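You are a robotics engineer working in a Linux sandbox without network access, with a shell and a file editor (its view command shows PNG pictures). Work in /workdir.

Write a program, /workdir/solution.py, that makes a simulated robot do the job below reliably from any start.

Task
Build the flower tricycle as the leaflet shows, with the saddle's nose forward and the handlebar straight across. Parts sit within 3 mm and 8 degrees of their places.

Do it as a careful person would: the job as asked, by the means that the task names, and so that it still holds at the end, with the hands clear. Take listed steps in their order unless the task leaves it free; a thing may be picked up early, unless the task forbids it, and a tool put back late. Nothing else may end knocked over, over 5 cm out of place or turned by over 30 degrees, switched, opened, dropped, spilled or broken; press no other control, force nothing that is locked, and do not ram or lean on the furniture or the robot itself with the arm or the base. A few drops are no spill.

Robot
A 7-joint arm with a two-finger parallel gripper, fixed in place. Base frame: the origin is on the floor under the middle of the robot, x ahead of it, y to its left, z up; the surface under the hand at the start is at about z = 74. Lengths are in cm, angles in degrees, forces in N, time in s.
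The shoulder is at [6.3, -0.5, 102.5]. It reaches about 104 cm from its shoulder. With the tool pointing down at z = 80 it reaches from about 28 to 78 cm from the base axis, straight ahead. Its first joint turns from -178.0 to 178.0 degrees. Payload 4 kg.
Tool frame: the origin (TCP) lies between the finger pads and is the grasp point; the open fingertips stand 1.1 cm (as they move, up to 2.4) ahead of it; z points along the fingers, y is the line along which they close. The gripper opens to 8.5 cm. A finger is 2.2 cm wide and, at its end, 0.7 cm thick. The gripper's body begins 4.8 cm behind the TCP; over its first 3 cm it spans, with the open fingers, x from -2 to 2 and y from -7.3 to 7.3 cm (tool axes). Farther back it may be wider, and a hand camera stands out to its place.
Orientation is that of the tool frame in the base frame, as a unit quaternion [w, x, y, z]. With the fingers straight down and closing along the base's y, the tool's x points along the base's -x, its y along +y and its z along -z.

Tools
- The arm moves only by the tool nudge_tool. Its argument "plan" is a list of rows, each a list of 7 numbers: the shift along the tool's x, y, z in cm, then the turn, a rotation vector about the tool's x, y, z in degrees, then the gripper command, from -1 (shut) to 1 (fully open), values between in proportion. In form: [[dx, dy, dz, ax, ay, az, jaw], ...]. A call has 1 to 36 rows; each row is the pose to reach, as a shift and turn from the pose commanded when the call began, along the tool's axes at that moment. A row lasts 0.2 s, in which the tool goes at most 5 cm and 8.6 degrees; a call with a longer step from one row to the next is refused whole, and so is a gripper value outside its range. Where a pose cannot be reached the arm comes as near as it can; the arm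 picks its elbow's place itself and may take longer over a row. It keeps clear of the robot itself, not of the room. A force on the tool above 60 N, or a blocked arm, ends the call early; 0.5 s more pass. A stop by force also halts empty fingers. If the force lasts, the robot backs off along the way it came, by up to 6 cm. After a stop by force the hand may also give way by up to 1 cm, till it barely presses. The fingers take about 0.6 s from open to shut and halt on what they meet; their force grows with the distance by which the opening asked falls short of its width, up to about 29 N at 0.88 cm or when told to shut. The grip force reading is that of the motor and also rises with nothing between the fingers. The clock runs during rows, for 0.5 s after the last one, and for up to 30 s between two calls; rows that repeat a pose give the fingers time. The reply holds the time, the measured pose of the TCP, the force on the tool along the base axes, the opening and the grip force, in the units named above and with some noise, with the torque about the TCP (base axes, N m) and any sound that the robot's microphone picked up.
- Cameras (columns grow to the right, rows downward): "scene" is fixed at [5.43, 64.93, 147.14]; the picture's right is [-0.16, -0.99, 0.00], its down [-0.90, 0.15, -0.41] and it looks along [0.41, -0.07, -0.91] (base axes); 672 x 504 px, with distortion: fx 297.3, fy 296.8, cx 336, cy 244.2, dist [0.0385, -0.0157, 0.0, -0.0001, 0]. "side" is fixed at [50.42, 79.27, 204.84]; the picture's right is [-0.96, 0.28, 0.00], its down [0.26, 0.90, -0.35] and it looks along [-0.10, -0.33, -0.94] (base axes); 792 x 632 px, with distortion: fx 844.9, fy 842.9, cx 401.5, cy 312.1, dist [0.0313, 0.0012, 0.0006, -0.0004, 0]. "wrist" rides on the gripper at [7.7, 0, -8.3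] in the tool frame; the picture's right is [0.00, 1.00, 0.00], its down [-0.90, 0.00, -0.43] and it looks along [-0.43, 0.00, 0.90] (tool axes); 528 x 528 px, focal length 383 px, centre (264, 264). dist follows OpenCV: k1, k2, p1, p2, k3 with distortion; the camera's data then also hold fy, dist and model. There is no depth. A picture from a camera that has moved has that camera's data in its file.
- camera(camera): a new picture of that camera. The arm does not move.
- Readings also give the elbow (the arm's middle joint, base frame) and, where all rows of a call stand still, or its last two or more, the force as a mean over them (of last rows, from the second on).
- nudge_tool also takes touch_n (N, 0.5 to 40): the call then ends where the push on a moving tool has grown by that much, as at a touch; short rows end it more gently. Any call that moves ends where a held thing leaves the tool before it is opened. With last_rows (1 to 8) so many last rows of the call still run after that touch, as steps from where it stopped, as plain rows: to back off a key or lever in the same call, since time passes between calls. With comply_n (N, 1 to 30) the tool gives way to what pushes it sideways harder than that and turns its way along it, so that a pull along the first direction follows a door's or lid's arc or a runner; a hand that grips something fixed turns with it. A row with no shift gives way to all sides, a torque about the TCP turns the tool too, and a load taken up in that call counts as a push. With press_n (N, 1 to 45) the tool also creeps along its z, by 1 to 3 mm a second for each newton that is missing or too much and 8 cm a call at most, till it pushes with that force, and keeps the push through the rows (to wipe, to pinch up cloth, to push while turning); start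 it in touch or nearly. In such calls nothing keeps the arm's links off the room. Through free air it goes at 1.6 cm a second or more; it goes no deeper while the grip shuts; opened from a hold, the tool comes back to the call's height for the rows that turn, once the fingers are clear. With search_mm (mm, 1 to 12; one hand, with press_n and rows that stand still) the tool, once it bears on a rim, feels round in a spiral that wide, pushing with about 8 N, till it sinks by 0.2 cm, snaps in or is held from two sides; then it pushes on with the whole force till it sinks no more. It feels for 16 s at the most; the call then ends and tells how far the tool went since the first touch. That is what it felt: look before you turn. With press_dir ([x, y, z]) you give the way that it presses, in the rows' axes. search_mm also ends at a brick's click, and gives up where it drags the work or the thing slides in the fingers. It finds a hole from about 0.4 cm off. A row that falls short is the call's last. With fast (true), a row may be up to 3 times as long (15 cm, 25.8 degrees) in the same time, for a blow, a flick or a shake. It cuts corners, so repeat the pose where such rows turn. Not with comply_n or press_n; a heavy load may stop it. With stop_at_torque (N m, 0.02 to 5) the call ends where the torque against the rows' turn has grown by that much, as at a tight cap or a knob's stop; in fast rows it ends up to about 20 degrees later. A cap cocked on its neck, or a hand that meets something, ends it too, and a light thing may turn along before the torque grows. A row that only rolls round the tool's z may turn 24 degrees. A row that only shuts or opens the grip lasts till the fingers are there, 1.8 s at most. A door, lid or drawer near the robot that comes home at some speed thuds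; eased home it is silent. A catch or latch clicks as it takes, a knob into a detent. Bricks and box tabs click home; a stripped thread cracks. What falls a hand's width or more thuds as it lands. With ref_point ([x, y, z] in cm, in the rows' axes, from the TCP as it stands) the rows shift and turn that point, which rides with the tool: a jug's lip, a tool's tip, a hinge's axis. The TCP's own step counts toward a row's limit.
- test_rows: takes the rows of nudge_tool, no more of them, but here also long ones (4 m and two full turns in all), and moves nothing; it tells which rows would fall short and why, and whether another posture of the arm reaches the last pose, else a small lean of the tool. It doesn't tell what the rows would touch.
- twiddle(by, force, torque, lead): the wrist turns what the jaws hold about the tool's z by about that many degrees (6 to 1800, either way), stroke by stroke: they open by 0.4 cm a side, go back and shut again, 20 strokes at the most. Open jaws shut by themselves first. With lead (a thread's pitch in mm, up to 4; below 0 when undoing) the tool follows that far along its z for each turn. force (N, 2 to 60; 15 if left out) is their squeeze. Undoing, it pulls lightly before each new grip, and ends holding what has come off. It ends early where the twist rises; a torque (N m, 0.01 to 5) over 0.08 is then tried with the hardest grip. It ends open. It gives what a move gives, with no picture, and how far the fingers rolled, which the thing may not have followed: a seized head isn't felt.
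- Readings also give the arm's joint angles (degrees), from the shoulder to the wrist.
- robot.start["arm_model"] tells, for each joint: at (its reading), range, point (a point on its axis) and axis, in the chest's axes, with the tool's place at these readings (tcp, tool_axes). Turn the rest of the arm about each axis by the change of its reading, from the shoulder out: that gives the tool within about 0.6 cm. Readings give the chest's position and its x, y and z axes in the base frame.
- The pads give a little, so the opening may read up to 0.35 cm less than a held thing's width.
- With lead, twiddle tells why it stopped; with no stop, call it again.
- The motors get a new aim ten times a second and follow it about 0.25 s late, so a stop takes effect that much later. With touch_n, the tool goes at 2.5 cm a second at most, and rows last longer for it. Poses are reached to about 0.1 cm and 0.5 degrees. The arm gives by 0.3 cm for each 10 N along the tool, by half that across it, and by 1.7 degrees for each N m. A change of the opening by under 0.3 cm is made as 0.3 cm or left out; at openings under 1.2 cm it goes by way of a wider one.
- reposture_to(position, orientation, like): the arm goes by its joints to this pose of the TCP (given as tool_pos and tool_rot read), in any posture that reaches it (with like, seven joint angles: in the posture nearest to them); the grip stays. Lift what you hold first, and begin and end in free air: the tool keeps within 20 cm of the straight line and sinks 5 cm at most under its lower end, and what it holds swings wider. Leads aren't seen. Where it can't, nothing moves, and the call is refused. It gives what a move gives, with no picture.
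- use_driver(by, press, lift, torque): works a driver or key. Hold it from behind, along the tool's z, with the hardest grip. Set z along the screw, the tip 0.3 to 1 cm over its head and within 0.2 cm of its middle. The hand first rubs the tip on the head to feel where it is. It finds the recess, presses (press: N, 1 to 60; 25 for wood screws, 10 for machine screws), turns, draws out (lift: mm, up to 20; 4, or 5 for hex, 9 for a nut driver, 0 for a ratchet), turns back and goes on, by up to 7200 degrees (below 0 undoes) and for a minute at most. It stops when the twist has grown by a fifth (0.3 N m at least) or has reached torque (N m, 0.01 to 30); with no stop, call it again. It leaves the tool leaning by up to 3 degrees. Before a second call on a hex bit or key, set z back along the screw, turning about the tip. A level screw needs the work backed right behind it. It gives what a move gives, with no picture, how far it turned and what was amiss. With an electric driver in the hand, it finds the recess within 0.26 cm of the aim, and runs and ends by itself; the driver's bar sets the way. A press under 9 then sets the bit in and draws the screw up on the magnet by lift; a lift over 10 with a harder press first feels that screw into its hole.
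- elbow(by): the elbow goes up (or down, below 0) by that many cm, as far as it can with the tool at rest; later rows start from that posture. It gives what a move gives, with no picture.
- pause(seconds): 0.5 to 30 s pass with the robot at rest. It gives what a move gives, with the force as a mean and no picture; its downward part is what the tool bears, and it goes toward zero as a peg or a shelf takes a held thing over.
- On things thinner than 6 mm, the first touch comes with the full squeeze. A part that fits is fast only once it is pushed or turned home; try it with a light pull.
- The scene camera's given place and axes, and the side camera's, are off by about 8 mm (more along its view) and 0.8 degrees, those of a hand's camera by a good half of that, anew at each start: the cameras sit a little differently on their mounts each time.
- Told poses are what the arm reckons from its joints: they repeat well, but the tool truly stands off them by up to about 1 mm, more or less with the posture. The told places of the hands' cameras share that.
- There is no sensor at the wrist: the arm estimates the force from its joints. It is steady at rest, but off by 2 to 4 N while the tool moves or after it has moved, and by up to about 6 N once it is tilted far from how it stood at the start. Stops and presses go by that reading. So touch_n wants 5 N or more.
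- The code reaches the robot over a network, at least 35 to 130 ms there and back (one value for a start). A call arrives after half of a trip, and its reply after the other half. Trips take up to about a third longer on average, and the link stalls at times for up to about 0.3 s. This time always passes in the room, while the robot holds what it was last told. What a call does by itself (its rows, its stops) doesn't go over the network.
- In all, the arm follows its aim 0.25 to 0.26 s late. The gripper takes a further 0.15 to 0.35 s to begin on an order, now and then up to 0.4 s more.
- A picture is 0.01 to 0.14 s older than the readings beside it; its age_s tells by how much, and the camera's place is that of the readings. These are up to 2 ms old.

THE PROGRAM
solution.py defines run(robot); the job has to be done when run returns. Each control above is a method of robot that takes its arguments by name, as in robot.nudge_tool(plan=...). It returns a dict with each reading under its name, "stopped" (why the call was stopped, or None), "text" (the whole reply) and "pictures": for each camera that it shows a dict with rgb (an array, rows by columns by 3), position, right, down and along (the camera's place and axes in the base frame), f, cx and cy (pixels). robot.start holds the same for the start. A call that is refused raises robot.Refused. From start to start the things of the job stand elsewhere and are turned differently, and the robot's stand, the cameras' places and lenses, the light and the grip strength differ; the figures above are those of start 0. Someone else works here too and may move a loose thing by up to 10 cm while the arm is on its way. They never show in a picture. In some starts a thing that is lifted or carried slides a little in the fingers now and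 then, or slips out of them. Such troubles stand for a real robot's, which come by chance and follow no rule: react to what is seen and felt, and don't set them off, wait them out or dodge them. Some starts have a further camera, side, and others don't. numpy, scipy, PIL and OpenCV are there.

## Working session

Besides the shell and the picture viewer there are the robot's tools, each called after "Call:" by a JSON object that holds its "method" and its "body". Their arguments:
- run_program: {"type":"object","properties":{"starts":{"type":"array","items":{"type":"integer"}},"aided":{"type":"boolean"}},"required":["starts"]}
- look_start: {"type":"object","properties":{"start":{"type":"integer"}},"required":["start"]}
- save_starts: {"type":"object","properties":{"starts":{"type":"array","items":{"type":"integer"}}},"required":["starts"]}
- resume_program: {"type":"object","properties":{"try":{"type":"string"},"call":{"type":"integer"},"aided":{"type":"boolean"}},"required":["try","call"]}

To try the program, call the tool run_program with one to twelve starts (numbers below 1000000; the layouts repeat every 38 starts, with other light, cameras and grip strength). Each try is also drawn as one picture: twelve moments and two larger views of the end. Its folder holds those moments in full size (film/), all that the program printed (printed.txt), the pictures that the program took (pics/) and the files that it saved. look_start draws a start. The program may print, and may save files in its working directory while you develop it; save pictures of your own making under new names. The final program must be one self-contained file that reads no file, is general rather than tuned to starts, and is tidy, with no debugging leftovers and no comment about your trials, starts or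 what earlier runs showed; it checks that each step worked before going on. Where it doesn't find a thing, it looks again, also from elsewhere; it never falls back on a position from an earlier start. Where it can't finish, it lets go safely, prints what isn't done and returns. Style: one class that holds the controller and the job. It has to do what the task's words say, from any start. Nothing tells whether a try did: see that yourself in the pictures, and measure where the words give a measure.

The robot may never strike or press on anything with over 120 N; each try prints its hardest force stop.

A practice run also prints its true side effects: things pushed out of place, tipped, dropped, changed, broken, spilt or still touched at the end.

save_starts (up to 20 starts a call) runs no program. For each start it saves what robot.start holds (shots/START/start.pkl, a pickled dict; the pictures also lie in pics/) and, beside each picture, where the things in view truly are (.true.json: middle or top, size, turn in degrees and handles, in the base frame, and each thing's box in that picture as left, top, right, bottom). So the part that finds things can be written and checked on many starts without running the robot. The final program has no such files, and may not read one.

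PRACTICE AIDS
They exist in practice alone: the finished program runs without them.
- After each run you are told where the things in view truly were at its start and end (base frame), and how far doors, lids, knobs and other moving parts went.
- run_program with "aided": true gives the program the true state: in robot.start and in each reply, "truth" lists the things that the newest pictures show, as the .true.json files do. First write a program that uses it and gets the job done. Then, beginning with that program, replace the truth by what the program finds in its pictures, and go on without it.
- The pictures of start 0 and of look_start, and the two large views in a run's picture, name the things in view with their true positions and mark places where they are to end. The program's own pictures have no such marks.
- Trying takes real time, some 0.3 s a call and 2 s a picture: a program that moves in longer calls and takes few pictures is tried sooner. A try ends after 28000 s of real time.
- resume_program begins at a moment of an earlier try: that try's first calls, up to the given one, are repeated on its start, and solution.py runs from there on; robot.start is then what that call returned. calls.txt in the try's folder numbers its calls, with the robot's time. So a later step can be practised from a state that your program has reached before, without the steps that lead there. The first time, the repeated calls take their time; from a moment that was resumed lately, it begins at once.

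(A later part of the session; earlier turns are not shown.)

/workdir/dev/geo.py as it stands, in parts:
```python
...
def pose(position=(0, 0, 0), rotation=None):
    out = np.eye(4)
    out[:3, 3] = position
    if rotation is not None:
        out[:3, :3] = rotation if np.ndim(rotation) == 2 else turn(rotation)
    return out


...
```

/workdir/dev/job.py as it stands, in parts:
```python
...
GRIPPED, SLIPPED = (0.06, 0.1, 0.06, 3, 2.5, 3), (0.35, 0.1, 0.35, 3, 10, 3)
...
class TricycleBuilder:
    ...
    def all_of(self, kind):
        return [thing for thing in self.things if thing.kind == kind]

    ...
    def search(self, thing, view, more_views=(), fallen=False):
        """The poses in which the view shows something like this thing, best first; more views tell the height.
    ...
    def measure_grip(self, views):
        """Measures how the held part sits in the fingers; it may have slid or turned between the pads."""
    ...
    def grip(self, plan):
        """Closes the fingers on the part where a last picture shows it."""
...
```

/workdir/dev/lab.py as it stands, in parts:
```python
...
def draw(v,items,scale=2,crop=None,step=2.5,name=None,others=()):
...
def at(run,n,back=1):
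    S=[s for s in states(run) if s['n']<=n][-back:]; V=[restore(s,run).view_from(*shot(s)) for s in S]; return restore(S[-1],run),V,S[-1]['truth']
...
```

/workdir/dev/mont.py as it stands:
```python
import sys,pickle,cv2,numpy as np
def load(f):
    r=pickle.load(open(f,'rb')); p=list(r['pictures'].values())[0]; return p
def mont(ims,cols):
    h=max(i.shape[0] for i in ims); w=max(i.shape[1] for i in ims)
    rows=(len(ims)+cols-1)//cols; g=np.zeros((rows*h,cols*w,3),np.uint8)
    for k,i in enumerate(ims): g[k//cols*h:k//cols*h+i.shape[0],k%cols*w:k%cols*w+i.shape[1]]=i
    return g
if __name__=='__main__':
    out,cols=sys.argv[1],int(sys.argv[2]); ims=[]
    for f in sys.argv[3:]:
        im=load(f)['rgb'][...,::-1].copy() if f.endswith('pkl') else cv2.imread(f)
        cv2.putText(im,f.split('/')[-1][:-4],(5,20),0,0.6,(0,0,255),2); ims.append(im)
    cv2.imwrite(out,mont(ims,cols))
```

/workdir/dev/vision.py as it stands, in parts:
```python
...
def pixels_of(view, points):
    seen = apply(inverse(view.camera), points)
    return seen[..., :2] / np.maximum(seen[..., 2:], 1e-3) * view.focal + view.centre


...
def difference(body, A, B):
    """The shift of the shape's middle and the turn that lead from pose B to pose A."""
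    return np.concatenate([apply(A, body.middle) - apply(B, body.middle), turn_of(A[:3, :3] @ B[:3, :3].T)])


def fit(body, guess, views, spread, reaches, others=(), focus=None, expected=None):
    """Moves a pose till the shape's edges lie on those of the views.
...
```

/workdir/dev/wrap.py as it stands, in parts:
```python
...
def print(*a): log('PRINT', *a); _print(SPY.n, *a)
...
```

```bash
cd /workdir; export OMP_NUM_THREADS=1; rm -f /tmp/v.png; python3 dev/v.py 026_start75 360 362 389 391 401 407; cat dev/v.py dev/z.py
```

```text
# python3 dev/v.py run n1 n2 ... : overlays
exec(open('/workdir/dev/lab.py').read())
run=sys.argv[1]; ims=[]
for n in sys.argv[2:]:
    b,V,tr=at(run,int(n)); ims.append(scene(b,V[-1],scale=1 if len(sys.argv)>6 else 1.4,name=n,step=5))
cols=2 if len(ims)<=4 else 3
while len(ims)%cols: ims.append(ims[0]*0)
cv2.imwrite('/tmp/v.png',np.vstack([np.hstack(ims[i:i+cols]) for i in range(0,len(ims),cols)]))
# python3 dev/z.py run cx cy size n1 n2 ... : raw crop + overlay crop
exec(open('/workdir/dev/lab.py').read())
run=sys.argv[1]; cx,cy,sz=map(int,sys.argv[2:5]); ims=[]; sc=max(1,int(1500/len(sys.argv[5:])/sz)); sc=min(sc,int(560/sz))
for n in sys.argv[5:]:
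    b,V,tr=at(run,int(n)); v=V[-1]
    im=scene(b,v,scale=sc,step=2); raw=cv2.resize(np.ascontiguousarray(v.rgb[...,::-1]),None,fx=sc,fy=sc,interpolation=cv2.INTER_CUBIC)
    c=lambda a:np.ascontiguousarray(a[max(0,cy-sz//2)*sc:(cy+sz//2)*sc,max(0,cx-sz//2)*sc:(cx+sz//2)*sc])
    r=c(raw); cv2.putText(r,n,(5,20),0,0.6,(0,0,255),2); ims.append(np.vstack([r,c(im)]))
cv2.imwrite('/tmp/v.png',np.hstack(ims))
```

View /tmp/v.png

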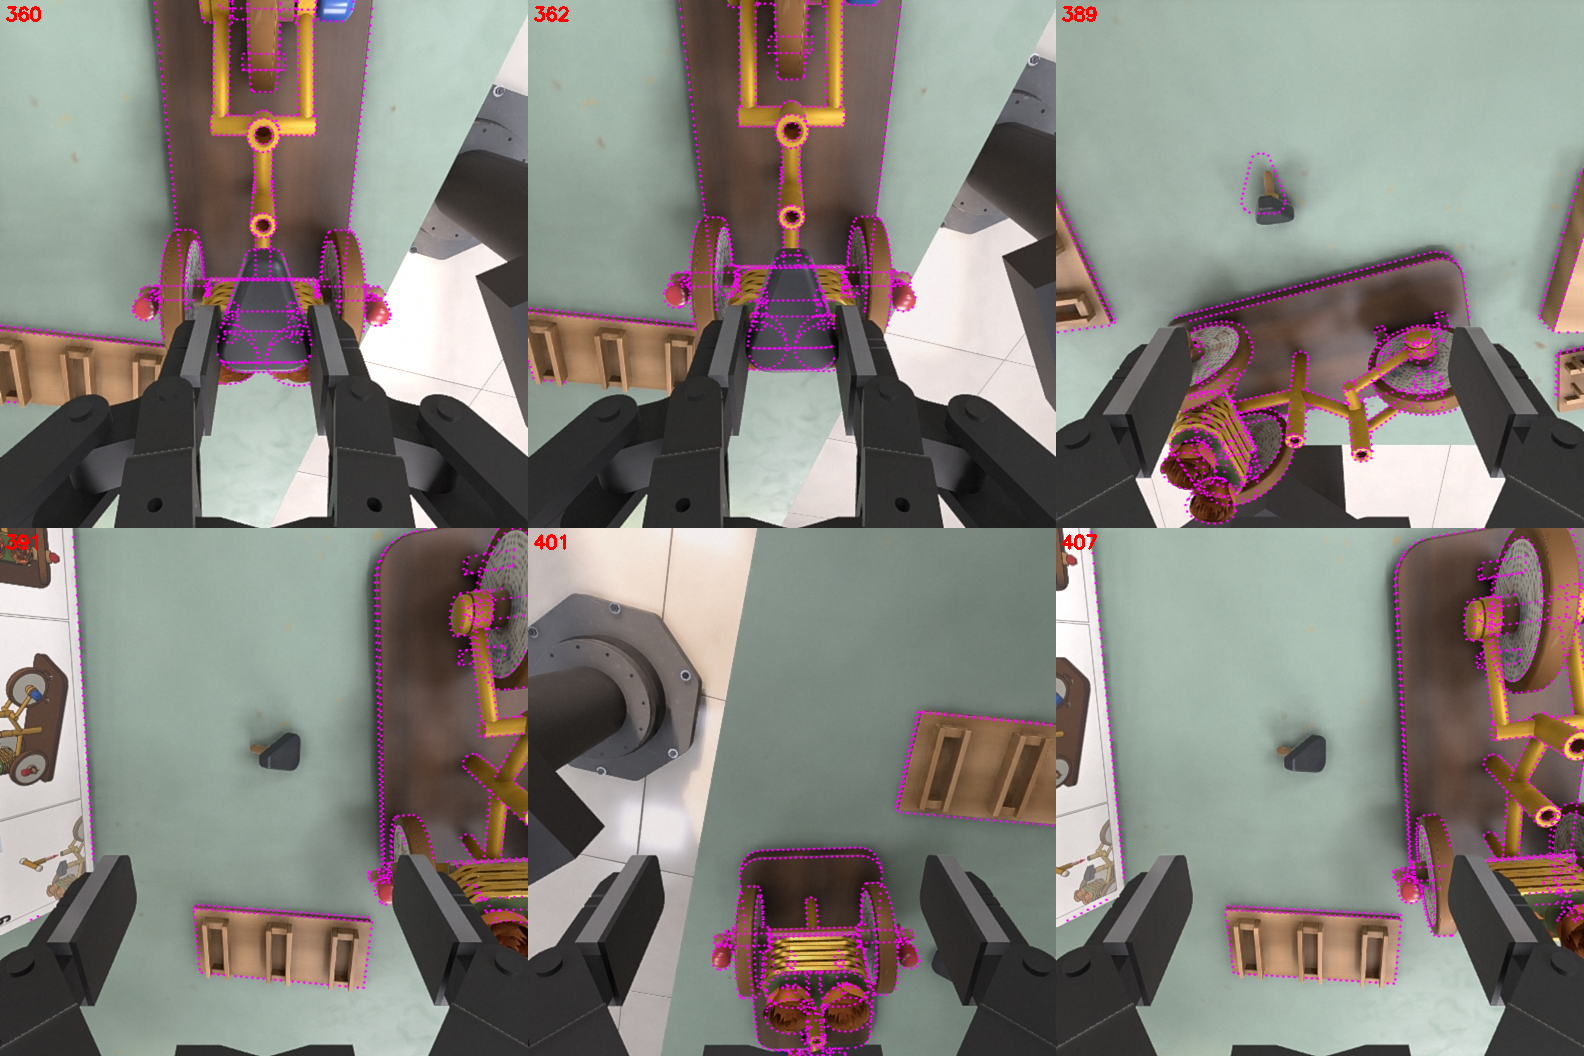

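```bash
cd /workdir; cat dev/vision.py
```

```text
# ---------------------------------------------------------------- what the pictures show

RAGGED = 0.1  # how far the petals stand off a rose's smooth shape


def tones_of(rgb):
    """Each pixel as the logarithms of red over green, blue over green, and green."""
    red, green, blue = np.log(cv2.GaussianBlur(rgb.astype(np.float32), (0, 0), 0.6) + 10).transpose(2, 0, 1)
    return np.dstack([red - green, blue - green, green])


def table_tones(rgb):
    """The tones of the pixels that have the table's pale green."""
    tones = tones_of(rgb)[::4, ::4].reshape(-1, 3)
    greenness = -(tones[:, 0] + tones[:, 1]) / 2
    return tones[(greenness > 0.04) & (greenness < 0.14) & (np.abs(tones[:, 0] - tones[:, 1]) < 0.2) & (tones[:, 2] > 4.4)]


def colour_maps(rgb, table_tone):
    """For each colour, how well each pixel fits it, from 0 to 255 (no other colour fits better)."""
    tones = tones_of(rgb) - np.float32(table_tone)
    misfit = {}
    for name, mean, (a, b, c, d, e, f) in PALETTE:
        whitened = cv2.transform(tones - np.float32(mean), np.float32([[a, b, c], [0, d, e], [0, 0, f]]))
        value = cv2.transform(whitened * whitened, np.full((1, 3), 0.5)) - math.log(a * d * f)
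        misfit[name] = np.minimum(misfit.get(name, value), value)
    least = np.minimum.reduce([*misfit.values(), np.full(rgb.shape[:2], ODD_COLOUR, np.float32)])
    maps = {name: (255 * np.exp((least - value) / 2.5)).astype(np.uint8) for name, value in misfit.items()}
    grey = cv2.GaussianBlur(tones[..., 2], (0, 0), 1.0)
    busy = cv2.blur((grey < cv2.dilate(grey, np.ones((5, 5))) - 0.12).astype(np.float32), (41, 41))
    light = cv2.blur(np.float32(maps['white'] > 100), (41, 41))
    maps['print'] = np.uint8((busy > 0.12) & (light > 0.3) & (cv2.blur(maps['table'], (5, 5)) < 200)) * 255
    return maps


def camera_pose(picture):
    left, _, right = np.linalg.svd(np.column_stack([picture['right'], picture['down'], picture['along']]))
    return pose(picture['position'], left @ right)


def view_of(picture, table_tone):
    """A picture without distortion, made ready for measuring."""
    rgb = picture['rgb']
    return SimpleNamespace(rgb=rgb, soft=cv2.GaussianBlur(rgb.astype(np.float32), (0, 0), 0.7), focal=picture['f'],
                           centre=np.array([picture['cx'], picture['cy']]) - 0.5, colours=colour_maps(rgb, table_tone),
                           camera=camera_pose(picture), blockers=[], free=np.ones(rgb.shape[:2], np.uint8))


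def undistorted(picture):
    lens, plain = (np.array([[picture['f'], 0, picture['cx']], [0, focal, picture['cy']], [0, 0, 1]])
                   for focal in (picture.get('fy', picture['f']), picture['f']))
    return {**picture, 'rgb': cv2.undistort(picture['rgb'], lens, np.array(picture.get('dist', np.zeros(5))), None, plain)}


def pixels_of(view, points):
    seen = apply(inverse(view.camera), points)
    return seen[..., :2] / np.maximum(seen[..., 2:], 1e-3) * view.focal + view.centre


def ray_of(view, pixel):
    return view.camera[:3, :3] @ unit([*((pixel - view.centre) / view.focal), 1])


def cover(view, things):
    """Where the view is free of these (shape, pose) pairs."""
    free = np.ones(view.rgb.shape[:2], np.uint8)
    for body, T in things:
        for piece in body.pieces:
            points = apply(T, piece.quads[:, :4].reshape(-1, 3))
            points = points[(points - view.camera[:3, 3]) @ view.camera[:3, 2] > 1.5]
            if len(points):
                cv2.fillConvexPoly(free, cv2.convexHull(pixels_of(view, points).round().astype(np.int32)), 0)
    return free


def unblocked(view, points, others, margin):
    clear = np.ones(len(points), bool)
    for body, T in [*view.blockers, *others]:
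        back = inverse(T)
        clear[clear] = ~hidden(body, apply(back, points[clear]), apply(back, view.camera[:3, 3]), -margin)
    return clear


def skin_seen(body, T, view):
    """The points of the skin that face the camera unhidden, the area in pixels that each covers, and its colour."""
    skin, eye = body.skin, apply(inverse(T), view.camera[:3, 3])
    to_eye = eye - skin.points
    far = np.linalg.norm(to_eye, axis=1)
    areas = (to_eye * skin.normals).sum(1) / far ** 3 * skin.area * view.focal ** 2
    shown = areas > 0
    shown[shown] = ~hidden(body, skin.points[shown], eye)
    return apply(T, skin.points[shown]), areas[shown], skin.colours[shown]


def colour_fits(view, points, colours):
    """How well the picture has these colours at the points [..., point, 3], and which of them are in view."""
    pixels = pixels_of(view, points)
    shown = inside(view, pixels, 0)
    columns, rows = np.moveaxis(np.where(shown[..., None], pixels + 0.5, 0).astype(int), -1, 0)
    fits = np.zeros(shown.shape)
    for colour in set(colours):
        own = colours == colour
        fits[..., own] = view.colours[colour][rows[..., own], columns[..., own]] / 255
    return fits, shown & (view.free[rows, columns] > 0)


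def likeness(body, T, view, others=()):
    """The share of the shape that the view shows, and the share of that which has the right colours."""
    points, areas, colours = skin_seen(body, T, view)
    fits, shown = colour_fits(view, points, colours)
    shown[shown] = unblocked(view, points[shown], others, -0.05)
    return (areas @ shown) / max(areas.sum(), 1e-6), (areas @ (shown * fits)) / max(areas @ shown, 1e-6)


def evidence(body, T, views, shifts):
    """For each shift of the pose, the pixels that speak for the shape less those that speak against it."""
    total = np.zeros(len(shifts))
    for view in views:
        points, areas, colours = skin_seen(body, T, view)
        fits, shown = colour_fits(view, points + shifts[:, None], colours)
        to_middle = apply(T, body.middle) - view.camera[:3, 3]
        total += (shown * (fits - 0.4)) @ areas * (to_middle @ to_middle) / np.square(to_middle + shifts).sum(1)
    return total


def bare_shares(view, things):
    """For each (shape, pose) pair, the share of it in whose place the view shows the bare table.

    The camera's place is only roughly known, so the things are shifted together to where they fit best."""
    shifts, shares = lattice(9) * 0.35, []
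    for body, T in things:
        points, areas, _ = skin_seen(body, T, view)
        fits, shown = colour_fits(view, points + shifts[:, None], np.full(len(points), 'table'))
        shares.append((shown & (fits > 0.8)) @ areas / areas.sum())
    return np.array(shares)[:, (np.array([body.radius for body, _ in things]) @ shares).argmin()]


def turned(body, T, vector):
    """The pose turned about the shape's middle."""
    middle = apply(T, body.middle)
    return pose(middle, vector) @ shifted(T, -middle)


def lattice(count, first=X, second=Y):
    steps = range(-count, count + 1)
    return np.array([a * first + b * second for a in steps for b in steps])


def climb(body, T, views, step, swing, plane=(X, Y)):
    """Slides and turns a pose in a plane to where the colours fit best: (evidence, pose)."""
    grid = lattice(2, *plane)
    for _ in range(3):
        turns = [turned(body, T, np.cross(*plane) * by) for by in (0, -swing, swing)]
        scores = np.array([evidence(body, A, views, grid * step) for A in turns])
        k, shift = np.unravel_index(scores.argmax(), scores.shape)
        T, step, swing = shifted(turns[k], grid[shift] * step), step / 2, swing / 2
    return scores.max(), T


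def patches_of(view, colours, free, scale):
    """The pixels of each patch of these colours; scale is in pixels to the cm."""
    mask = np.uint8(np.maximum.reduce([view.colours[c] for c in colours]) > 200) * free
    mask = cv2.morphologyEx(mask, cv2.MORPH_OPEN, np.ones((3, 3)))
    mask = cv2.morphologyEx(mask, cv2.MORPH_CLOSE, np.ones((int(scale / 8) * 2 + 3,) * 2))
    count, labels = cv2.connectedComponents(mask)
    return [np.argwhere(labels == k)[:, ::-1] for k in range(1, count)]


def middles_of(pixels, count):
    """The middles of so many equal shares of a patch, cut across its length."""
    length = np.linalg.eigh(np.cov(pixels.T))[1][:, -1]
    return [share.mean(0) for share in np.array_split(pixels[(pixels @ length).argsort()], count)]


def on_level(view, pixel, height):
    """Where the pixel's ray comes down to this height."""
    ray, eye = ray_of(view, pixel), view.camera[:3, 3]
    return eye + ray * (height - eye[2]) / min(ray[2], -0.05)


def match(body, floors, view, pixel, views, wide=2):
    """The poses that fit best for a shape whose key colours show at this pixel, with their rests."""
    step = body.radius / 9
    grid = lattice(wide) * step
    found = []
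    for rest in body.rests:
        tried = []
        for floor in floors:
            for yaw in rest.yaws:
                T = pose(Z * floor, Z * yaw) @ rest.pose
                T = shifted(T, on_level(view, pixel, T[2, 3]) - T[:3, 3])
                points, areas, colours = skin_seen(body, T, view)
                weights = areas * (np.isin(colours, body.keys) + 1e-3)
                key = weights @ points / weights.sum()
                T = shifted(T, on_level(view, pixel, key[2]) - key)
                scores = evidence(body, T, views, grid)
                tried.append((scores.max(), shifted(T, grid[scores.argmax()]), rest))
        found += sorted(tried, key=lambda f: -f[0])[:2]
    found = sorted(found, key=lambda f: -f[0])[:6]
    found = sorted([(*climb(body, T, views, step / 2, 8), rest) for _, T, rest in found], key=lambda f: -f[0])
    return [(T, rest) for score, T, rest in found[:4] if score > max(0.7 * found[0][0], 0)]


def match_tumbled(body, floor, pixel, views):
    """The poses that fit best for a part that may lie any way and at any height; the pixel is of the last view."""
    key = body.skin.points[np.isin(body.skin.colours, body.keys)].mean(0)
    places = np.array([on_level(views[-1], pixel, floor + height) for height in np.arange(0.5, 15, 0.4)])
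    scores = sum(evidence(body, pose(-R @ key, R), views, places) for R in (np.eye(3), turn(90 * X), turn(90 * Y)))
    if scores.max() < 0:
        return []
    grid, tried = np.mgrid[-1:2, -1:2, -1:2].reshape(3, -1).T * body.radius / 6, []
    for k, spin in itertools.product(range(90), [0] if body.round else range(0, 360 // len(body.alike), 30)):
        R = turn(Z * 137.5 * k) @ turn(Y * math.degrees(math.acos(1 - (k + 0.5) / 45))) @ turn(Z * spin)
        T = pose(places[scores.argmax()] - R @ key, R)
        nearby = evidence(body, T, views, grid)
        tried.append((nearby.max(), shifted(T, grid[nearby.argmax()])))
    found = sorted(tried, key=lambda f: -f[0])[:8]
    for plane in ((X, Y), (Y, Z), (Z, X)):
        found = [climb(body, T, views, body.radius / 16, 8, plane) for _, T in found]
    return [T for _, T in sorted(found, key=lambda f: -f[0])[:5]]


def edge_offsets(view, pixels, normals, colours, outer, reach):
    """How far along each normal the picture has the edge, and how clear it is there.

    The normals point away from the shape; at its outline (outer) the shape's colour has to end at the edge."""
    steps = np.arange(-reach - 2.5, reach + 2.51, 0.5)
    lines = pixels[:, None] + steps[:, None] * normals[:, None]
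    along = normals[:, None, ::-1] * [1, -1]
    profile = sum(sample(view.soft, lines + k * along) for k in (-1, 0, 1)) / 3
    slope = np.linalg.norm(profile[:, 6:-4] - profile[:, 4:-6], axis=2)
    own = np.ones(lines.shape[:2])
    for colour in set(colours) & set(view.colours):
        own[colours == colour] = sample(view.colours[colour], lines[colours == colour]) / 255
    within, without = (own[:, :-10] + own[:, 2:-8]) / 2, (own[:, 10:] + own[:, 8:-2]) / 2
    plausible = np.where(outer[:, None], (0.15 + within) * (1.3 - without), 0.6 * (0.15 + np.maximum(within, without)))
    steps = steps[5:-5]
    merit = np.sqrt(slope) * plausible * np.exp(-0.5 * (steps / (0.8 * reach)) ** 2)
    merit = np.where((slope[:, 1:-1] >= slope[:, 2:]) & (slope[:, 1:-1] > slope[:, :-2]), merit[:, 1:-1], 0)
    k, line = merit.argmax(1) + 1, np.arange(len(merit))
    before, peak, after = slope[line, k - 1], slope[line, k], slope[line, k + 1]
    offsets = steps[k] + 0.25 * np.clip((before - after) / np.minimum(before - 2 * peak + after, -1e-6), -2, 2)
    return offsets, np.clip((peak - 3) / 9, 0, 1) * np.clip(2 * plausible[line, k], 0, 1) * (merit.max(1) > 0)


def edge_rows(body, T, view, reach, others):
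    """For points on the shape's edges: their places, how a small move shifts them, their offsets, clearness and scatter."""
    eye = view.camera[:3, 3]
    size = body.radius * view.focal / np.linalg.norm(apply(T, body.middle) - eye)
    edge, outer, points, outward = outline_of(body, apply(inverse(T), eye), np.clip(size / 25, 1.5, 4) / view.focal)
    points, outward = apply(T, points), outward @ T[:3, :3].T
    pixels, depths = pixels_of(view, points), (points - eye) @ view.camera[:3, 2]
    shown = inside(view, pixels, reach + 3) & (depths > 3)
    shown[shown] = unblocked(view, points[shown], others, 0.06)
    if not shown.any():
        return np.zeros((0, 3)), np.zeros((0, 6)), np.zeros(0), np.zeros(0), np.zeros(0)
    edge, outer, points, outward, pixels, depths = (a[shown] for a in (edge, outer, points, outward, pixels, depths))
    across = outward @ view.camera[:3, :2]
    offsets, weights = edge_offsets(view, pixels, unit(across), body.edge_colours[edge], outer, reach)
    pull = outward * (view.focal / depths / np.linalg.norm(across, axis=1))[:, None]
    rows = np.hstack([pull, np.radians(np.cross(points - apply(T, body.middle), pull))])
    return points, rows, offsets, weights, np.where(body.edge_colours[edge] == 'rose', np.maximum(1, RAGGED * view.focal / depths), 1)


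def difference(body, A, B):
    """The shift of the shape's middle and the turn that lead from pose B to pose A."""
    return np.concatenate([apply(A, body.middle) - apply(B, body.middle), turn_of(A[:3, :3] @ B[:3, :3].T)])


def fit(body, guess, views, spread, reaches, others=(), focus=None, expected=None):
    """Moves a pose till the shape's edges lie on those of the views.

    spread tells how far the pose may be from the expected one (three shifts, three turns, or their covariance).
    Edges near the point focus count most. Gives the pose, its covariance, and how many edge points were found
    (support) as a share of those in view (agreement)."""
    prior = np.linalg.inv(np.diag(np.square(spread)) if np.ndim(spread) == 1 else spread)
    expected, T = guess if expected is None else expected, guess
    for reach in reaches:
        found = [edge_rows(body, T, view, reach, others) for view in views]
        points, rows, offsets, clear, scatter = map(np.concatenate, zip(*found))
        rows, offsets = rows / scatter[:, None], offsets / scatter
        base = clear / 4 if focus is None else clear / 4 / (1 + (np.linalg.norm(points - focus, axis=1) / 5) ** 2)
        stray, move = difference(body, T, expected), np.zeros(6)
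        for width in (1, 0.5, 0.3, 0.2, 0.2):
            weights = base / (1 + ((offsets - rows @ move) / max(0.6, reach * width)) ** 2) ** 2
            information = rows.T @ (rows * weights[:, None]) + prior
            move = np.linalg.solve(information, rows.T @ (weights * offsets) - prior @ stray)
        T = shifted(turned(body, T, move[3:]), move[:3])
    support = clear @ np.exp(-0.5 * (offsets - rows @ move) ** 2)
    return SimpleNamespace(pose=T, covariance=np.linalg.inv(information), support=support,
                           agreement=support / max(len(clear), 1))


def best_agreeing(body, fits, view, others=()):
    """The first of the fits that suits the newest view about as well as the last one, made on that view alone."""
    alone = [fit(body, f.pose, [view], (1e-3,) * 6, (2,), others).agreement for f in fits]
    return next(f for f, agreement in zip(fits, alone) if agreement >= 0.85 * alone[-1])


def find_strips(view, opening):
    """Where the camera sees the fingers' light strips: [(place in its own frame, place in the tool frame)]."""
    strips, tip, bare = strip_shape(opening), fingertip(opening), altered(view, blockers=[])
    marks = [(y, z, dy, 0) for y, dy in ((0.19, -1), (0.7, 1)) for z in (1.5, 2.0, 2.5, 3.0, 3.5)]
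    marks += [(y, 3.76, 0, 1) for y in (0.3, 0.45, 0.6)]
    pairs = np.array([(1.1, side * (opening / 2 + y + out * dy), tip - z - out * dz)
                      for side in (-1, 1) for y, z, dy, dz in marks for out in (-0.09, 0.09)])
    shifts = np.mgrid[-1.3:1.3:0.08, -1:1:0.07, -1.6:1.6:0.1].reshape(3, -1).T
    light = sample(np.log(view.soft.mean(2) + 10), pixels_of(view, pairs + shifts[:, None]))
    contrast = np.clip(light[:, ::2] - light[:, 1::2], -0.3, 0.3).mean(1) - light[:, ::2].std(1)
    seen = max([fit(strips, pose(shifts[k]), [bare], (1, 1, 1, 0.5, 0.5, 0.7), (4, 3, 2, 2)) for k in contrast.argsort()[-4:]],
               key=lambda f: f.agreement)
    places = [strips.middle + side * 2.5 * Y for side in (-1, 1)]
    return [(apply(inverse(view.camera) @ seen.pose, p), p) for p in places if seen.agreement > 0.6]
```

```bash
cd /workdir; export OMP_NUM_THREADS=1; grep -n "def hand_boxes" -B8 -A22 dev/kin.py dev/geo.py dev/models.py | cut -d- -f3- | head -60; cat > /tmp/a.py <<'E'
exec(open('/workdir/dev/lab.py').read())
run='026_start75'
b,V,tr=at(run,360,1); v=V[-1]; p=b.held; body=p.body; seen=[v.in_hand]
firm = fit(body, p.grip, seen, GRIPPED, (5, 3, 2, 2), expected=p.first_grip)
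g0=p.grip.copy(); b.measure_grip(V); g1=p.grip
lo=fit(body,g1,seen,(1e-3,)*6,(2,))
print(firm.support,firm.agreement,lo.support,lo.agreement, difference(body,firm.pose,g0),difference(body,g1,g0)); print(g0)
ims=[draw(v.in_hand,[(body,T)],scale=4,crop=170,step=1.5) for T in (g0,firm.pose,g1)]
b,V,tr=at(run,391,1); v=V[-1]
m=np.ascontiguousarray(v.rgb[...,::-1]); m[v.free==0]=m[v.free==0]//2+np.uint8([0,0,120])
m=cv2.resize(m,(680,680))
cv2.imwrite('/tmp/v.png',np.vstack([np.hstack(ims[:2]),np.hstack([ims[2],m])]))
for f in b.search(b.all_of('saddle')[0],v): print(f.pose[:3,3],f.quality,f.share,f.colour,f.agreement,pixels_of(v,f.pose[:3,3]))
E
rm -f /tmp/v.png; python3 /tmp/a.py
```

```text
    return math.sqrt(5.75 ** 2 - (opening / 2 - 0.55) ** 2) - 3.3


CAMERA_PLACE = (7.7, 0, -8.3)
FINGER_BOXES = 10


@functools.lru_cache(256)
dev/kin.py:104:def hand_boxes(narrow, wide):
    """Boxes [low, high] in the tool frame that hold the hand while it opens from narrow to wide; fingers first."""
    tip, root = fingertip(narrow), fingertip(wide)
    inner, outer = narrow / 2, wide / 2
    finger = [[(-1.1, inner, root - 3.75), (1.1, outer + 0.7, tip)],
              [(-0.9, inner + 0.7, root - 3.75), (0.9, outer + 1.35, tip - 0.6)],
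              [(-1.5, inner, root - 4.4), (1.5, outer + 1.8, tip - 3.7)],
              [(-2.0, max(inner - 1.5, 0), root - 5.8), (2.0, outer + 3.3, tip - 4.3)],
              [(-2.0, max(inner - 3.0, 0), -9.6), (2.0, min(outer + 6.2, 7.4), tip - 5.7)]]
    mirrored = [[(a[0], -b[1], a[2]), (b[0], -a[1], b[2])] for a, b in finger]
    body = [[(-2, -3, -8), (2, 3, -4.7)], [(-4.2, -4.2, -26), (4.2, 4.2, -7.8)], [(-7, -7, -36), (7, 7, -26)],
            [(-6, -2.2, -12), (-3, 2.2, -7.8)], [(3, -1.8, -12.5), (10, 1.8, -7.5)], [(3, -4.9, -17), (8.8, 4.9, -13.8)]]
    return np.array(finger + mirrored + body)


def corners_of(boxes):
    picks = np.array([[(k >> axis) & 1 for axis in range(3)] for k in range(8)])
    return np.where(picks, boxes[:, 1:], boxes[:, :1]).reshape(-1, 3)
53.08612711830098 0.5362235062454644 68.15300299986174 0.7026082783490901 [ 0.005 -0.033  0.019 -0.405  0.329 -0.353] [-0.269  0.009  0.423  0.308  4.101  0.188]
[[ 1.     0.    -0.002  1.152]
 [ 0.    -1.     0.     0.   ]
 [-0.002  0.    -1.     2.504]
 [ 0.     0.     0.     1.   ]]
[19.063 78.226 75.8  ] 0.6118974145992168 0.4628095418142931 0.9970278876592475 0.8124763830979285 [206.868 535.758]
[12.655 65.287 75.801] 0.593762789219054 0.46784419505250463 0.9770919028297724 0.7980998991290648 [324.095 536.669]
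[47.2   47.441 76.461] 0.3190422316225529 0.9999999999999999 0.7127631238128618 0.44761326864928896 [274.602 220.291]
```

View /tmp/v.png

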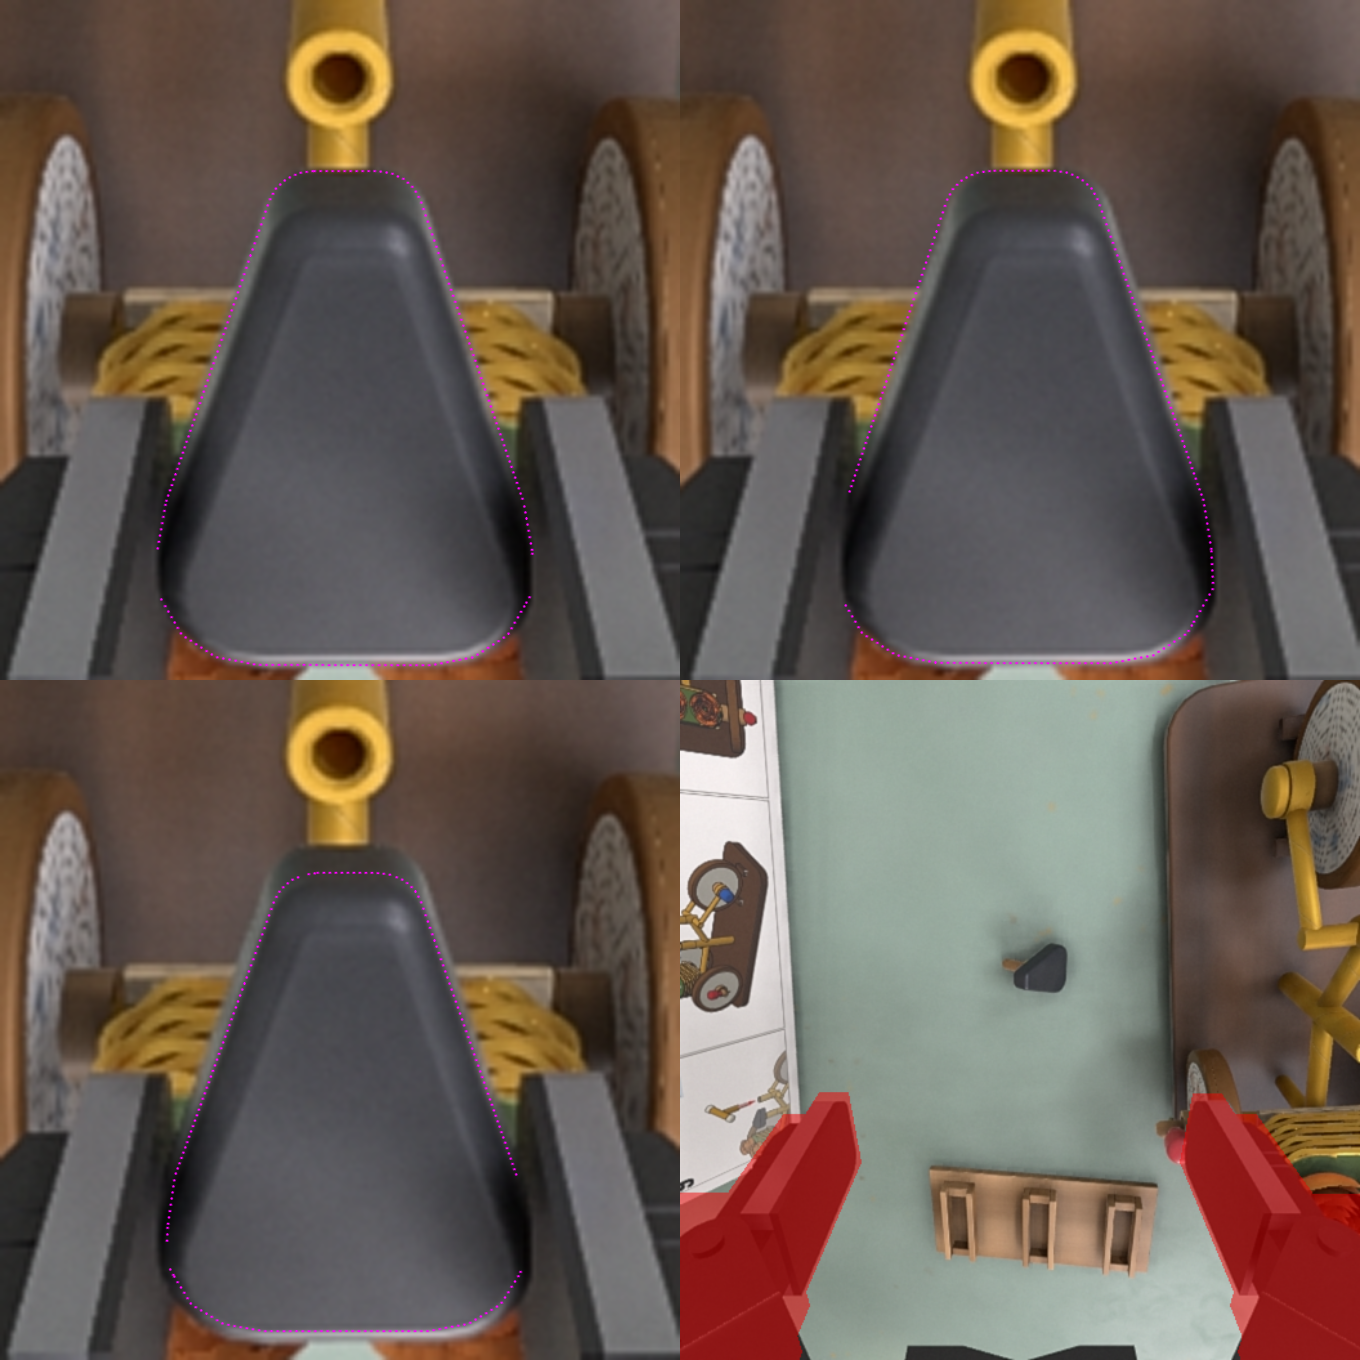

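```bash
cd /workdir; sh dev/S 026_start51 28 170 | head -14; echo; sh dev/S 022_start6 30 170 | head -24; echo; sh dev/S 024_start58 170 170 | head -8; echo; sh dev/S 019_start13 190 170 | head -10; echo; for r in 021_start4 021_start7 021_start31 021_start36; do echo $r; sh dev/S $r 0 150 | grep -A6 "wheel left" | grep -v "LOW\|nud\|HIGH" | head -24; done
```

```text
28 LOW 6 6 6 6 6 6 5 4 4 4 6 8 9 9 9 7 6 cpu 0.0
30 nud 12 [48.54,17.65,84.92] e[-0.95,1.44,0.51] F[-0.1,0.7,1.3] w 0.49 0.1 stopped in row 10: the held thing left the tool
30 PRINT left rear wheel: the wheel left the fingers
40 EXAMINED wheel [49.54,9.24,78.54] err [-0.06,0.04,0.04] tilt 90/90 settled True cpu 28
40 PLAN left rear wheel to left rear wheel cost 3.3 w 1.46 -8 37 cpu 11
48 LOW 7 8 9 9 9 10 10 10 10 10 10 10 9 7 cpu 0.0
58 nud 8 {'touch_n': 8} [51.5,6.26,81.1] e[0.07,0.02,0.03] F[1.8,1.2,-0.7] w 1.4 26.9 
60 nud 12 {'touch_n': 8} [48.48,5.78,81.06] e[0.07,-0.0,-0.01] F[2.5,0.3,-0.1] w 1.4 27.3 
64 MOUNTED left rear wheel 1 True [0.01,0.01,0.01,0.25] err [-0.06,0.1,0.07] tilt 90/90
64 PLAN right rear wheel to right rear wheel cost 4.5 w 1.46 0 -15 cpu 55
74 LOW 6 7 8 10 12 12 12 12 11 10 9 7 7 8 8 8 7 6 5 cpu 0.0
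83 nud 8 {'touch_n': 8} [35.45,-0.57,85.02] e[0.01,-0.02,-0.03] F[-0.8,-0.4,0.0] w 1.4 28.4 
85 nud 11 {'touch_n': 8} [38.41,-0.11,85.05] e[0.03,0.02,-0.05] F[-1.5,1.3,0.0] w 1.4 28.1 
89 MOUNTED right rear wheel 1 True [0.01,0.0,-0.01,0.36] err [0.02,-0.04,0.08] tilt 90/90

32 LOW 6 6 6 6 6 5 5 4 4 4 6 7 9 10 11 12 14 14 14 14 14 14 13 11 11 10 10 10 8 cpu 0.0
33 nud 36 [22.77,47.16,88.6] e[-34.64,15.12,-2.81] F[0.0,-0.9,0.7] w 0.43 0.0 stopped in row 4: the held thing left the tool
33 PRINT left rear wheel: the wheel left the fingers
46 EXAMINED wheel [21.54,47.73,79.11] err [0.04,-0.07,0.01] tilt 90/90 settled True cpu 22
46 PLAN left rear wheel to left rear wheel cost 4.0 w 1.46 0 0 cpu 11
54 LOW 6 6 6 6 6 5 5 4 4 4 6 7 9 10 11 12 14 14 14 14 14 14 13 11 11 10 10 10 8 cpu 0.0
55 nud 36 [25.72,45.86,88.63] e[-31.68,13.83,-2.82] F[-0.4,-1.2,0.4] w 0.51 0.0 stopped in row 6: the held thing left the tool
55 PRINT left rear wheel: the wheel left the fingers
68 EXAMINED wheel [21.73,44.4,78.84] err [0.03,0.0,-0.06] tilt 40/140 settled False cpu 50
68 PLAN left rear wheel to left rear wheel cost 10.0 w 2.0 15 -38 cpu 1
76 LOW 9 9 8 7 5 5 4 4 6 8 9 11 13 15 15 15 15 15 15 14 14 13 12 11 10 10 10 10 9 cpu 0.0
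85 nud 8 {'touch_n': 8} [56.5,32.39,81.62] e[0.04,0.02,-0.01] F[0.8,-1.8,0.5] w 1.97 22.2 
87 nud 12 {'touch_n': 8} [54.3,34.33,81.6] e[0.08,-0.04,-0.02] F[1.6,-2.0,1.0] w 1.97 23.0 
91 MOUNTED left rear wheel 1 True [-0.01,0.01,-0.11,0.29] err [0.09,-0.02,-0.03] tilt 90/90
91 PLAN right rear wheel to right rear wheel cost 4.0 w 1.46 0 0 cpu 18
101 LOW 6 6 6 6 6 6 6 6 6 6 5 5 5 5 4 4 4 4 4 4 4 4 4 5 5 cpu 0.0
109 nud 8 {'touch_n': 8} [41.56,45.82,85.19] e[-0.05,0.01,-0.0] F[0.1,-1.0,-1.6] w 1.4 27.1 
111 nud 12 {'touch_n': 8} [43.8,43.81,85.08] e[-0.09,0.03,-0.01] F[-1.0,1.2,0.9] w 1.4 27.1 
115 MOUNTED right rear wheel 1 True [-0.02,0.01,-0.0,0.33] err [0.04,-0.01,0.09] tilt 90/90
115 PLAN left linchpin to head tube cost 7.1 w 1.58 -8 82 cpu 2
125 LOW 4 4 5 5 6 7 8 10 12 13 14 14 14 14 14 14 14 14 14 14 14 15 16 17 19 19 cpu 0.0
133 nud 10 {'touch_n': 8} [38.88,32.77,89.14] e[0.05,-0.02,0.11] F[-2.8,0.9,4.9] w 1.57 24.8 
137 MOUNTED head tube 1 True [0.01,0.0,-0.0,0.48] err [-0.04,0.07,0.11] tilt 0/6
137 PLAN left linchpin to left linchpin cost 0.9 w 1.58 0 0 cpu 3

175 LOW 6 6 6 5 5 6 8 10 11 13 14 14 14 14 14 14 14 14 16 16 17 17 17 17 17 16 16 cpu 0.0
176 nud 10 [16.97,51.25,90.76] e[0.06,-0.0,0.07] F[0.9,1.6,-1.5] w 0.48 0.1 stopped in row 10: the held thing left the tool
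176 PRINT front wheel: the wheel left the fingers
177 nud 3 [16.95,51.25,90.74] e[-0.02,0.0,-0.02] F[1.2,1.6,-1.5] w 8.48 0.0 heard: thud
189 EXAMINED wheel LOST settled False cpu 22
214 PLAN NONE
214 PRINT front wheel: no wheel was found
227 EXAMINED wheel LOST settled False cpu 23

192 nud 5 [31.74,19.34,101.78] e[-0.12,-0.06,-0.08] F[1.2,0.6,0.6] w 0.49 0.0 heard: thud stopped in row 5: the held thing left the tool
192 PRINT front wheel: the wheel left the fingers
195 PLAN NONE
199 PLAN NONE
199 PRINT front wheel: no way was found to bring a wheel
199 PLAN NONE
203 PLAN NONE
203 PRINT front wheel: no way was found to bring a wheel
203 PLAN NONE
207 PLAN NONE

021_start4
59 PRINT right rear wheel: the wheel left the fingers
71 EXAMINED wheel [27.87,42.22,76.65] err [-0.03,0.02,0.05] tilt 155/154 settled False cpu 44
71 PLAN right rear wheel to right rear wheel cost 3.1 w 1.46 -8 37 cpu 10
94 MOUNTED right rear wheel 1 True [-0.03,-0.01,0.02,0.12] err [0.03,-0.04,0.13] tilt 90/90
94 PLAN left linchpin to head tube cost 7.6 w 1.58 -8 82 cpu 1
021_start7
35 PRINT left rear wheel: the wheel left the fingers
47 EXAMINED wheel [17.69,51.62,78.47] err [-0.01,0.02,-0.03] tilt 90/90 settled True cpu 40
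47 PLAN left rear wheel to left rear wheel cost 3.2 w 1.46 0 0 cpu 22
57 DROP wheel [18.7,47.7,102.05]
59 PRINT left rear wheel: the wheel left the fingers
71 EXAMINED wheel [13.98,41.78,78.46] err [-0.02,-0.02,-0.04] tilt 90/90 settled True cpu 15
71 PLAN left rear wheel to left rear wheel cost 3.2 w 1.46 0 0 cpu 20
94 MOUNTED left rear wheel 1 True [0.02,-0.01,-0.01,0.37] err [-0.01,0.04,0.02] tilt 90/90
--
108 PRINT right rear wheel: the wheel left the fingers
122 EXAMINED wheel LOST settled True cpu 18
122 PLAN right rear wheel to right rear wheel cost 9.5 w 2.0 -30 45 cpu 2
146 MOUNTED right rear wheel 1 True [0.01,0.02,-0.03,0.16] err [0.01,0.04,0.03] tilt 90/90
146 PLAN left linchpin to head tube cost 6.3 w 1.58 -8 82 cpu 1
021_start31
67 PRINT right rear wheel: the wheel left the fingers
79 EXAMINED wheel [26.38,54.0,78.49] err [-0.02,0.0,-0.01] tilt 90/90 settled True cpu 13
79 PLAN right rear wheel to right rear wheel cost 3.1 w 1.46 0 0 cpu 13
89 DROP wheel [26.73,42.39,102.54]
91 PRINT right rear wheel: the wheel left the fingers
103 EXAMINED wheel [29.06,40.71,78.47] err [-0.04,0.01,-0.03] tilt 90/90 settled True cpu 7
103 PLAN right rear wheel to right rear wheel cost 3.2 w 1.46 0 0 cpu 15
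126 MOUNTED right rear wheel 1 True [-0.03,-0.01,-0.01,0.22] err [-0.09,0.1,0.05] tilt 90/90
126 PLAN left linchpin to head tube cost 6.6 w 1.58 -7 82 cpu 1
021_start36
32 PRINT left rear wheel: the wheel left the fingers
44 EXAMINED wheel [38.21,23.01,78.53] err [0.01,0.01,0.03] tilt 90/90 settled True cpu 15
44 PLAN left rear wheel to left rear wheel cost 3.0 w 1.46 -8 38 cpu 17
59 PLAN left rear wheel to left rear wheel cost 3.0 w 1.46 -8 38 cpu 17
76 PLAN left rear wheel to left rear wheel cost 3.0 w 1.46 -8 38 cpu 18
93 PLAN left rear wheel to left rear wheel cost 3.0 w 1.46 -8 38 cpu 16
110 PLAN left rear wheel to left rear wheel cost 3.0 w 1.46 -8 38 cpu 16
--
173 PRINT left rear wheel: the wheel left the fingers
185 EXAMINED wheel LOST settled False cpu 35
212 PLAN left rear wheel to left rear wheel cost 3.1 w 1.46 -8 38 cpu 13
235 MOUNTED left rear wheel 1 True [-0.0,0.0,-0.0,0.46] err [0.08,-0.08,0.1] tilt 90/90
--
259 PRINT right rear wheel: the wheel left the fingers
274 EXAMINED wheel LOST settled True cpu 3
310 EXAMINED wheel [55.9,40.13,78.53] err [0.1,0.03,0.03] tilt 90/90 settled True cpu 19
310 PLAN right rear wheel to right rear wheel cost 3.1 w 1.46 0 0 cpu 9
332 MOUNTED right rear wheel 1 True [-0.03,-0.01,0.01,0.3] err [0.06,-0.06,0.08] tilt 90/90
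```

```bash
cd /workdir/dev; cat t30.py; cat t17.py; cat mkgrips.py
```

```text
# every rest of every part at a free spot: the chain of plans
exec(open('/workdir/dev/lab.py').read())
run=sys.argv[1]; S=states(run); rnd=np.random.default_rng(int(os.environ.get('SEED',0)))
for kind in sys.argv[2].split(','):
  st=[s for s in S if s['held'] is not None and s['things'][s['held']]['kind']==kind][0]
  for ri,rest in enumerate(KIT[kind].rests):
    if rest.pose[2,3]+(KIT[kind].corners@rest.up).min()>0.1 or rest.pose[2,3]+(KIT[kind].corners@rest.up).min()<-0.1: continue
    if os.environ.get("UD") and rest.up[2]>-0.9: continue
    o=[]
    for rep in range(int(os.environ.get('N',2))):
        b=restore(st,run); p=b.held; b.held=None; b.spurned=[]; b.tried=p; slot=next(s for s in b.steps if s.kind==kind and not s.part); b.parking.part=None
        for t in b.all_of(kind): t.lost=t is not p and not b.slot_of(t)
        b.tool=pose(heading(rnd.uniform(0,90))*55); p.pose=b.tool; spot=b.free_spot(p); p.pose=pose(spot,Z*rnd.uniform(0,360))@rest.pose; txt=''; t0=time.time()
        for _ in range(4):
            plan=b.choose(slot)
            if not plan: txt+='NONE'; break
            P=plan.lying@plan.grasp; a=angle(P[:3,2],-Z)*(1 if P[2,0]>=-0.01 else -1); G=plan.goal@plan.grasp; c=angle(G[:3,2],-Z)*(1 if G[2,0]>=-0.01 else -1)
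            txt+=f"w{plan.width:.1f}:{plan.cost:.0f}({a:.0f},{c:.0f})"; p.pose=plan.goal; b.parking.part=None
            if not plan.target.slot and b.settled(p.body,p.pose) is None: p.pose=shifted(p.pose,-Z); txt+="T"
            if plan.target.slot: plan.target.slot.part=p
            if plan.target.slot is slot: break
            txt+='P ' if plan.target.slot else 'A '
        o.append(txt+' %.0fs'%(time.time()-t0))
    print(kind,rest.up.round(2),' | '.join(o),flush=True)
# perturbs the grip prior and replays measure_grip
exec(open('/workdir/dev/lab.py').read())
G=[o for o in load('/tmp/grips.pk') if o['err']<0.25]
MARGIN=float(os.environ.get('M',1.15)); kinds=sys.argv[1].split(','); N=int(sys.argv[2]); rnd=np.random.default_rng(int(sys.argv[3]) if len(sys.argv)>3 else 1)
W={'wheel':2.6,'holder':1.5,'rose':1.0,'pin':0.8,'axle':1.0,'saddle':0.8,'handlebar':1.0}
for kind in (list(W) if kinds==['all'] else kinds):
    L=[o for o in G if o['kind']==kind]; L=[L[i] for i in rnd.permutation(len(L))[:N]]; R=[]; R0=[]; t0=time.time()
    for o in L:
        b=restore(o['st'],o['run']); p=b.held; v=b.view_from(*shot(o['st'])); good=o['good']
        if kind=='holder': p.width=4.1
        if kind=='rose': p.width=3.45
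        def key(g):  # error at the peg's tip or the hub
            d=difference(p.body,g,good); tip=np.array([0,0,p.body.corners[:,2].min()]) if kind!='wheel' else np.zeros(3)
            return np.linalg.norm(np.cross(apply(g,tip)-apply(good,tip),good[:3,2])), (angle(g[:3,2],good[:3,2]))
        if o['st']['n']>262 and o['run']=='023_start58' or o['run']=='023_start55' and kind=='axle': continue
        p.grip=p.first_grip=good; b.measure_grip([v]); R0.append(key(p.grip)); ref=good; good=p.grip
        for k in range(3):
            a=rnd.normal(0,20); size=rnd.uniform(0.1,1)*W[kind]; s=turn(Y*a)@unit(-b.tool[2,:3]*[1,0,1])*size; rot=rnd.normal(0,5)
            p.grip=p.first_grip=shifted(turned(p.body,good,Y*rot),-s); b.measure_grip([v]); e=key(p.grip); R.append(e)
            if e[0]>0.15 and '-v' in sys.argv: print('   ',o['run'],o['st']['n'],s.round(2),round(rot),'->',difference(p.body,p.grip,good).round(2),np.round(e,2))
    R=np.array(R); R0=np.array(R0)
    print(kind,'still: tip',np.percentile(R0[:,0],[50,90,100]).round(2),'| slid: tip',np.percentile(R[:,0],[50,75,90,100]).round(2),'deg',np.percentile(R[:,1],[50,90,100]).round(1),'bad %d/%d'%((R[:,0]>0.2).sum(),len(R)),'t %.2f'%((time.time()-t0)/len(L)/4))
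# collects in-hand pictures with a verified grip
exec(open('/workdir/dev/lab.py').read())
out=[]
for run in sys.argv[1:]:
    S=states(run)
    for st,nx in zip(S,S[1:]):
        if st['held'] is None or nx['held']!=st['held']: continue
        b=restore(st,run); p=b.held
        if p.kind=='frame': continue
        g=nx['things'][st['held']]['grip']; pic,w=shot(st); v=b.view_from(pic,w)
        c=apply(v.tool@g,p.body.middle); L=[t for t in st['truth'] if NAMES.get(t['name'])==p.kind]
        if not L: continue
        t=min(L,key=lambda t:np.linalg.norm(c-t['centre'])); e=np.linalg.norm(c-t['centre'])
        out.append(dict(run=run,st=st,good=g,err=e,kind=p.kind,centre=t['centre'],slid=difference(p.body,g,p.grip)))
pickle.dump(out,open('/tmp/grips.pk','wb'))
import collections
print(collections.Counter((o['kind'],o['err']<0.25) for o in out))
for o in out:
    if np.linalg.norm(o['slid'][:3])>0.2 or abs(o['slid'][4])>4 or o['err']>0.3: print(o['run'],o['st']['n'],o['kind'],o['slid'].round(2),'err %.2f'%o['err'])
```

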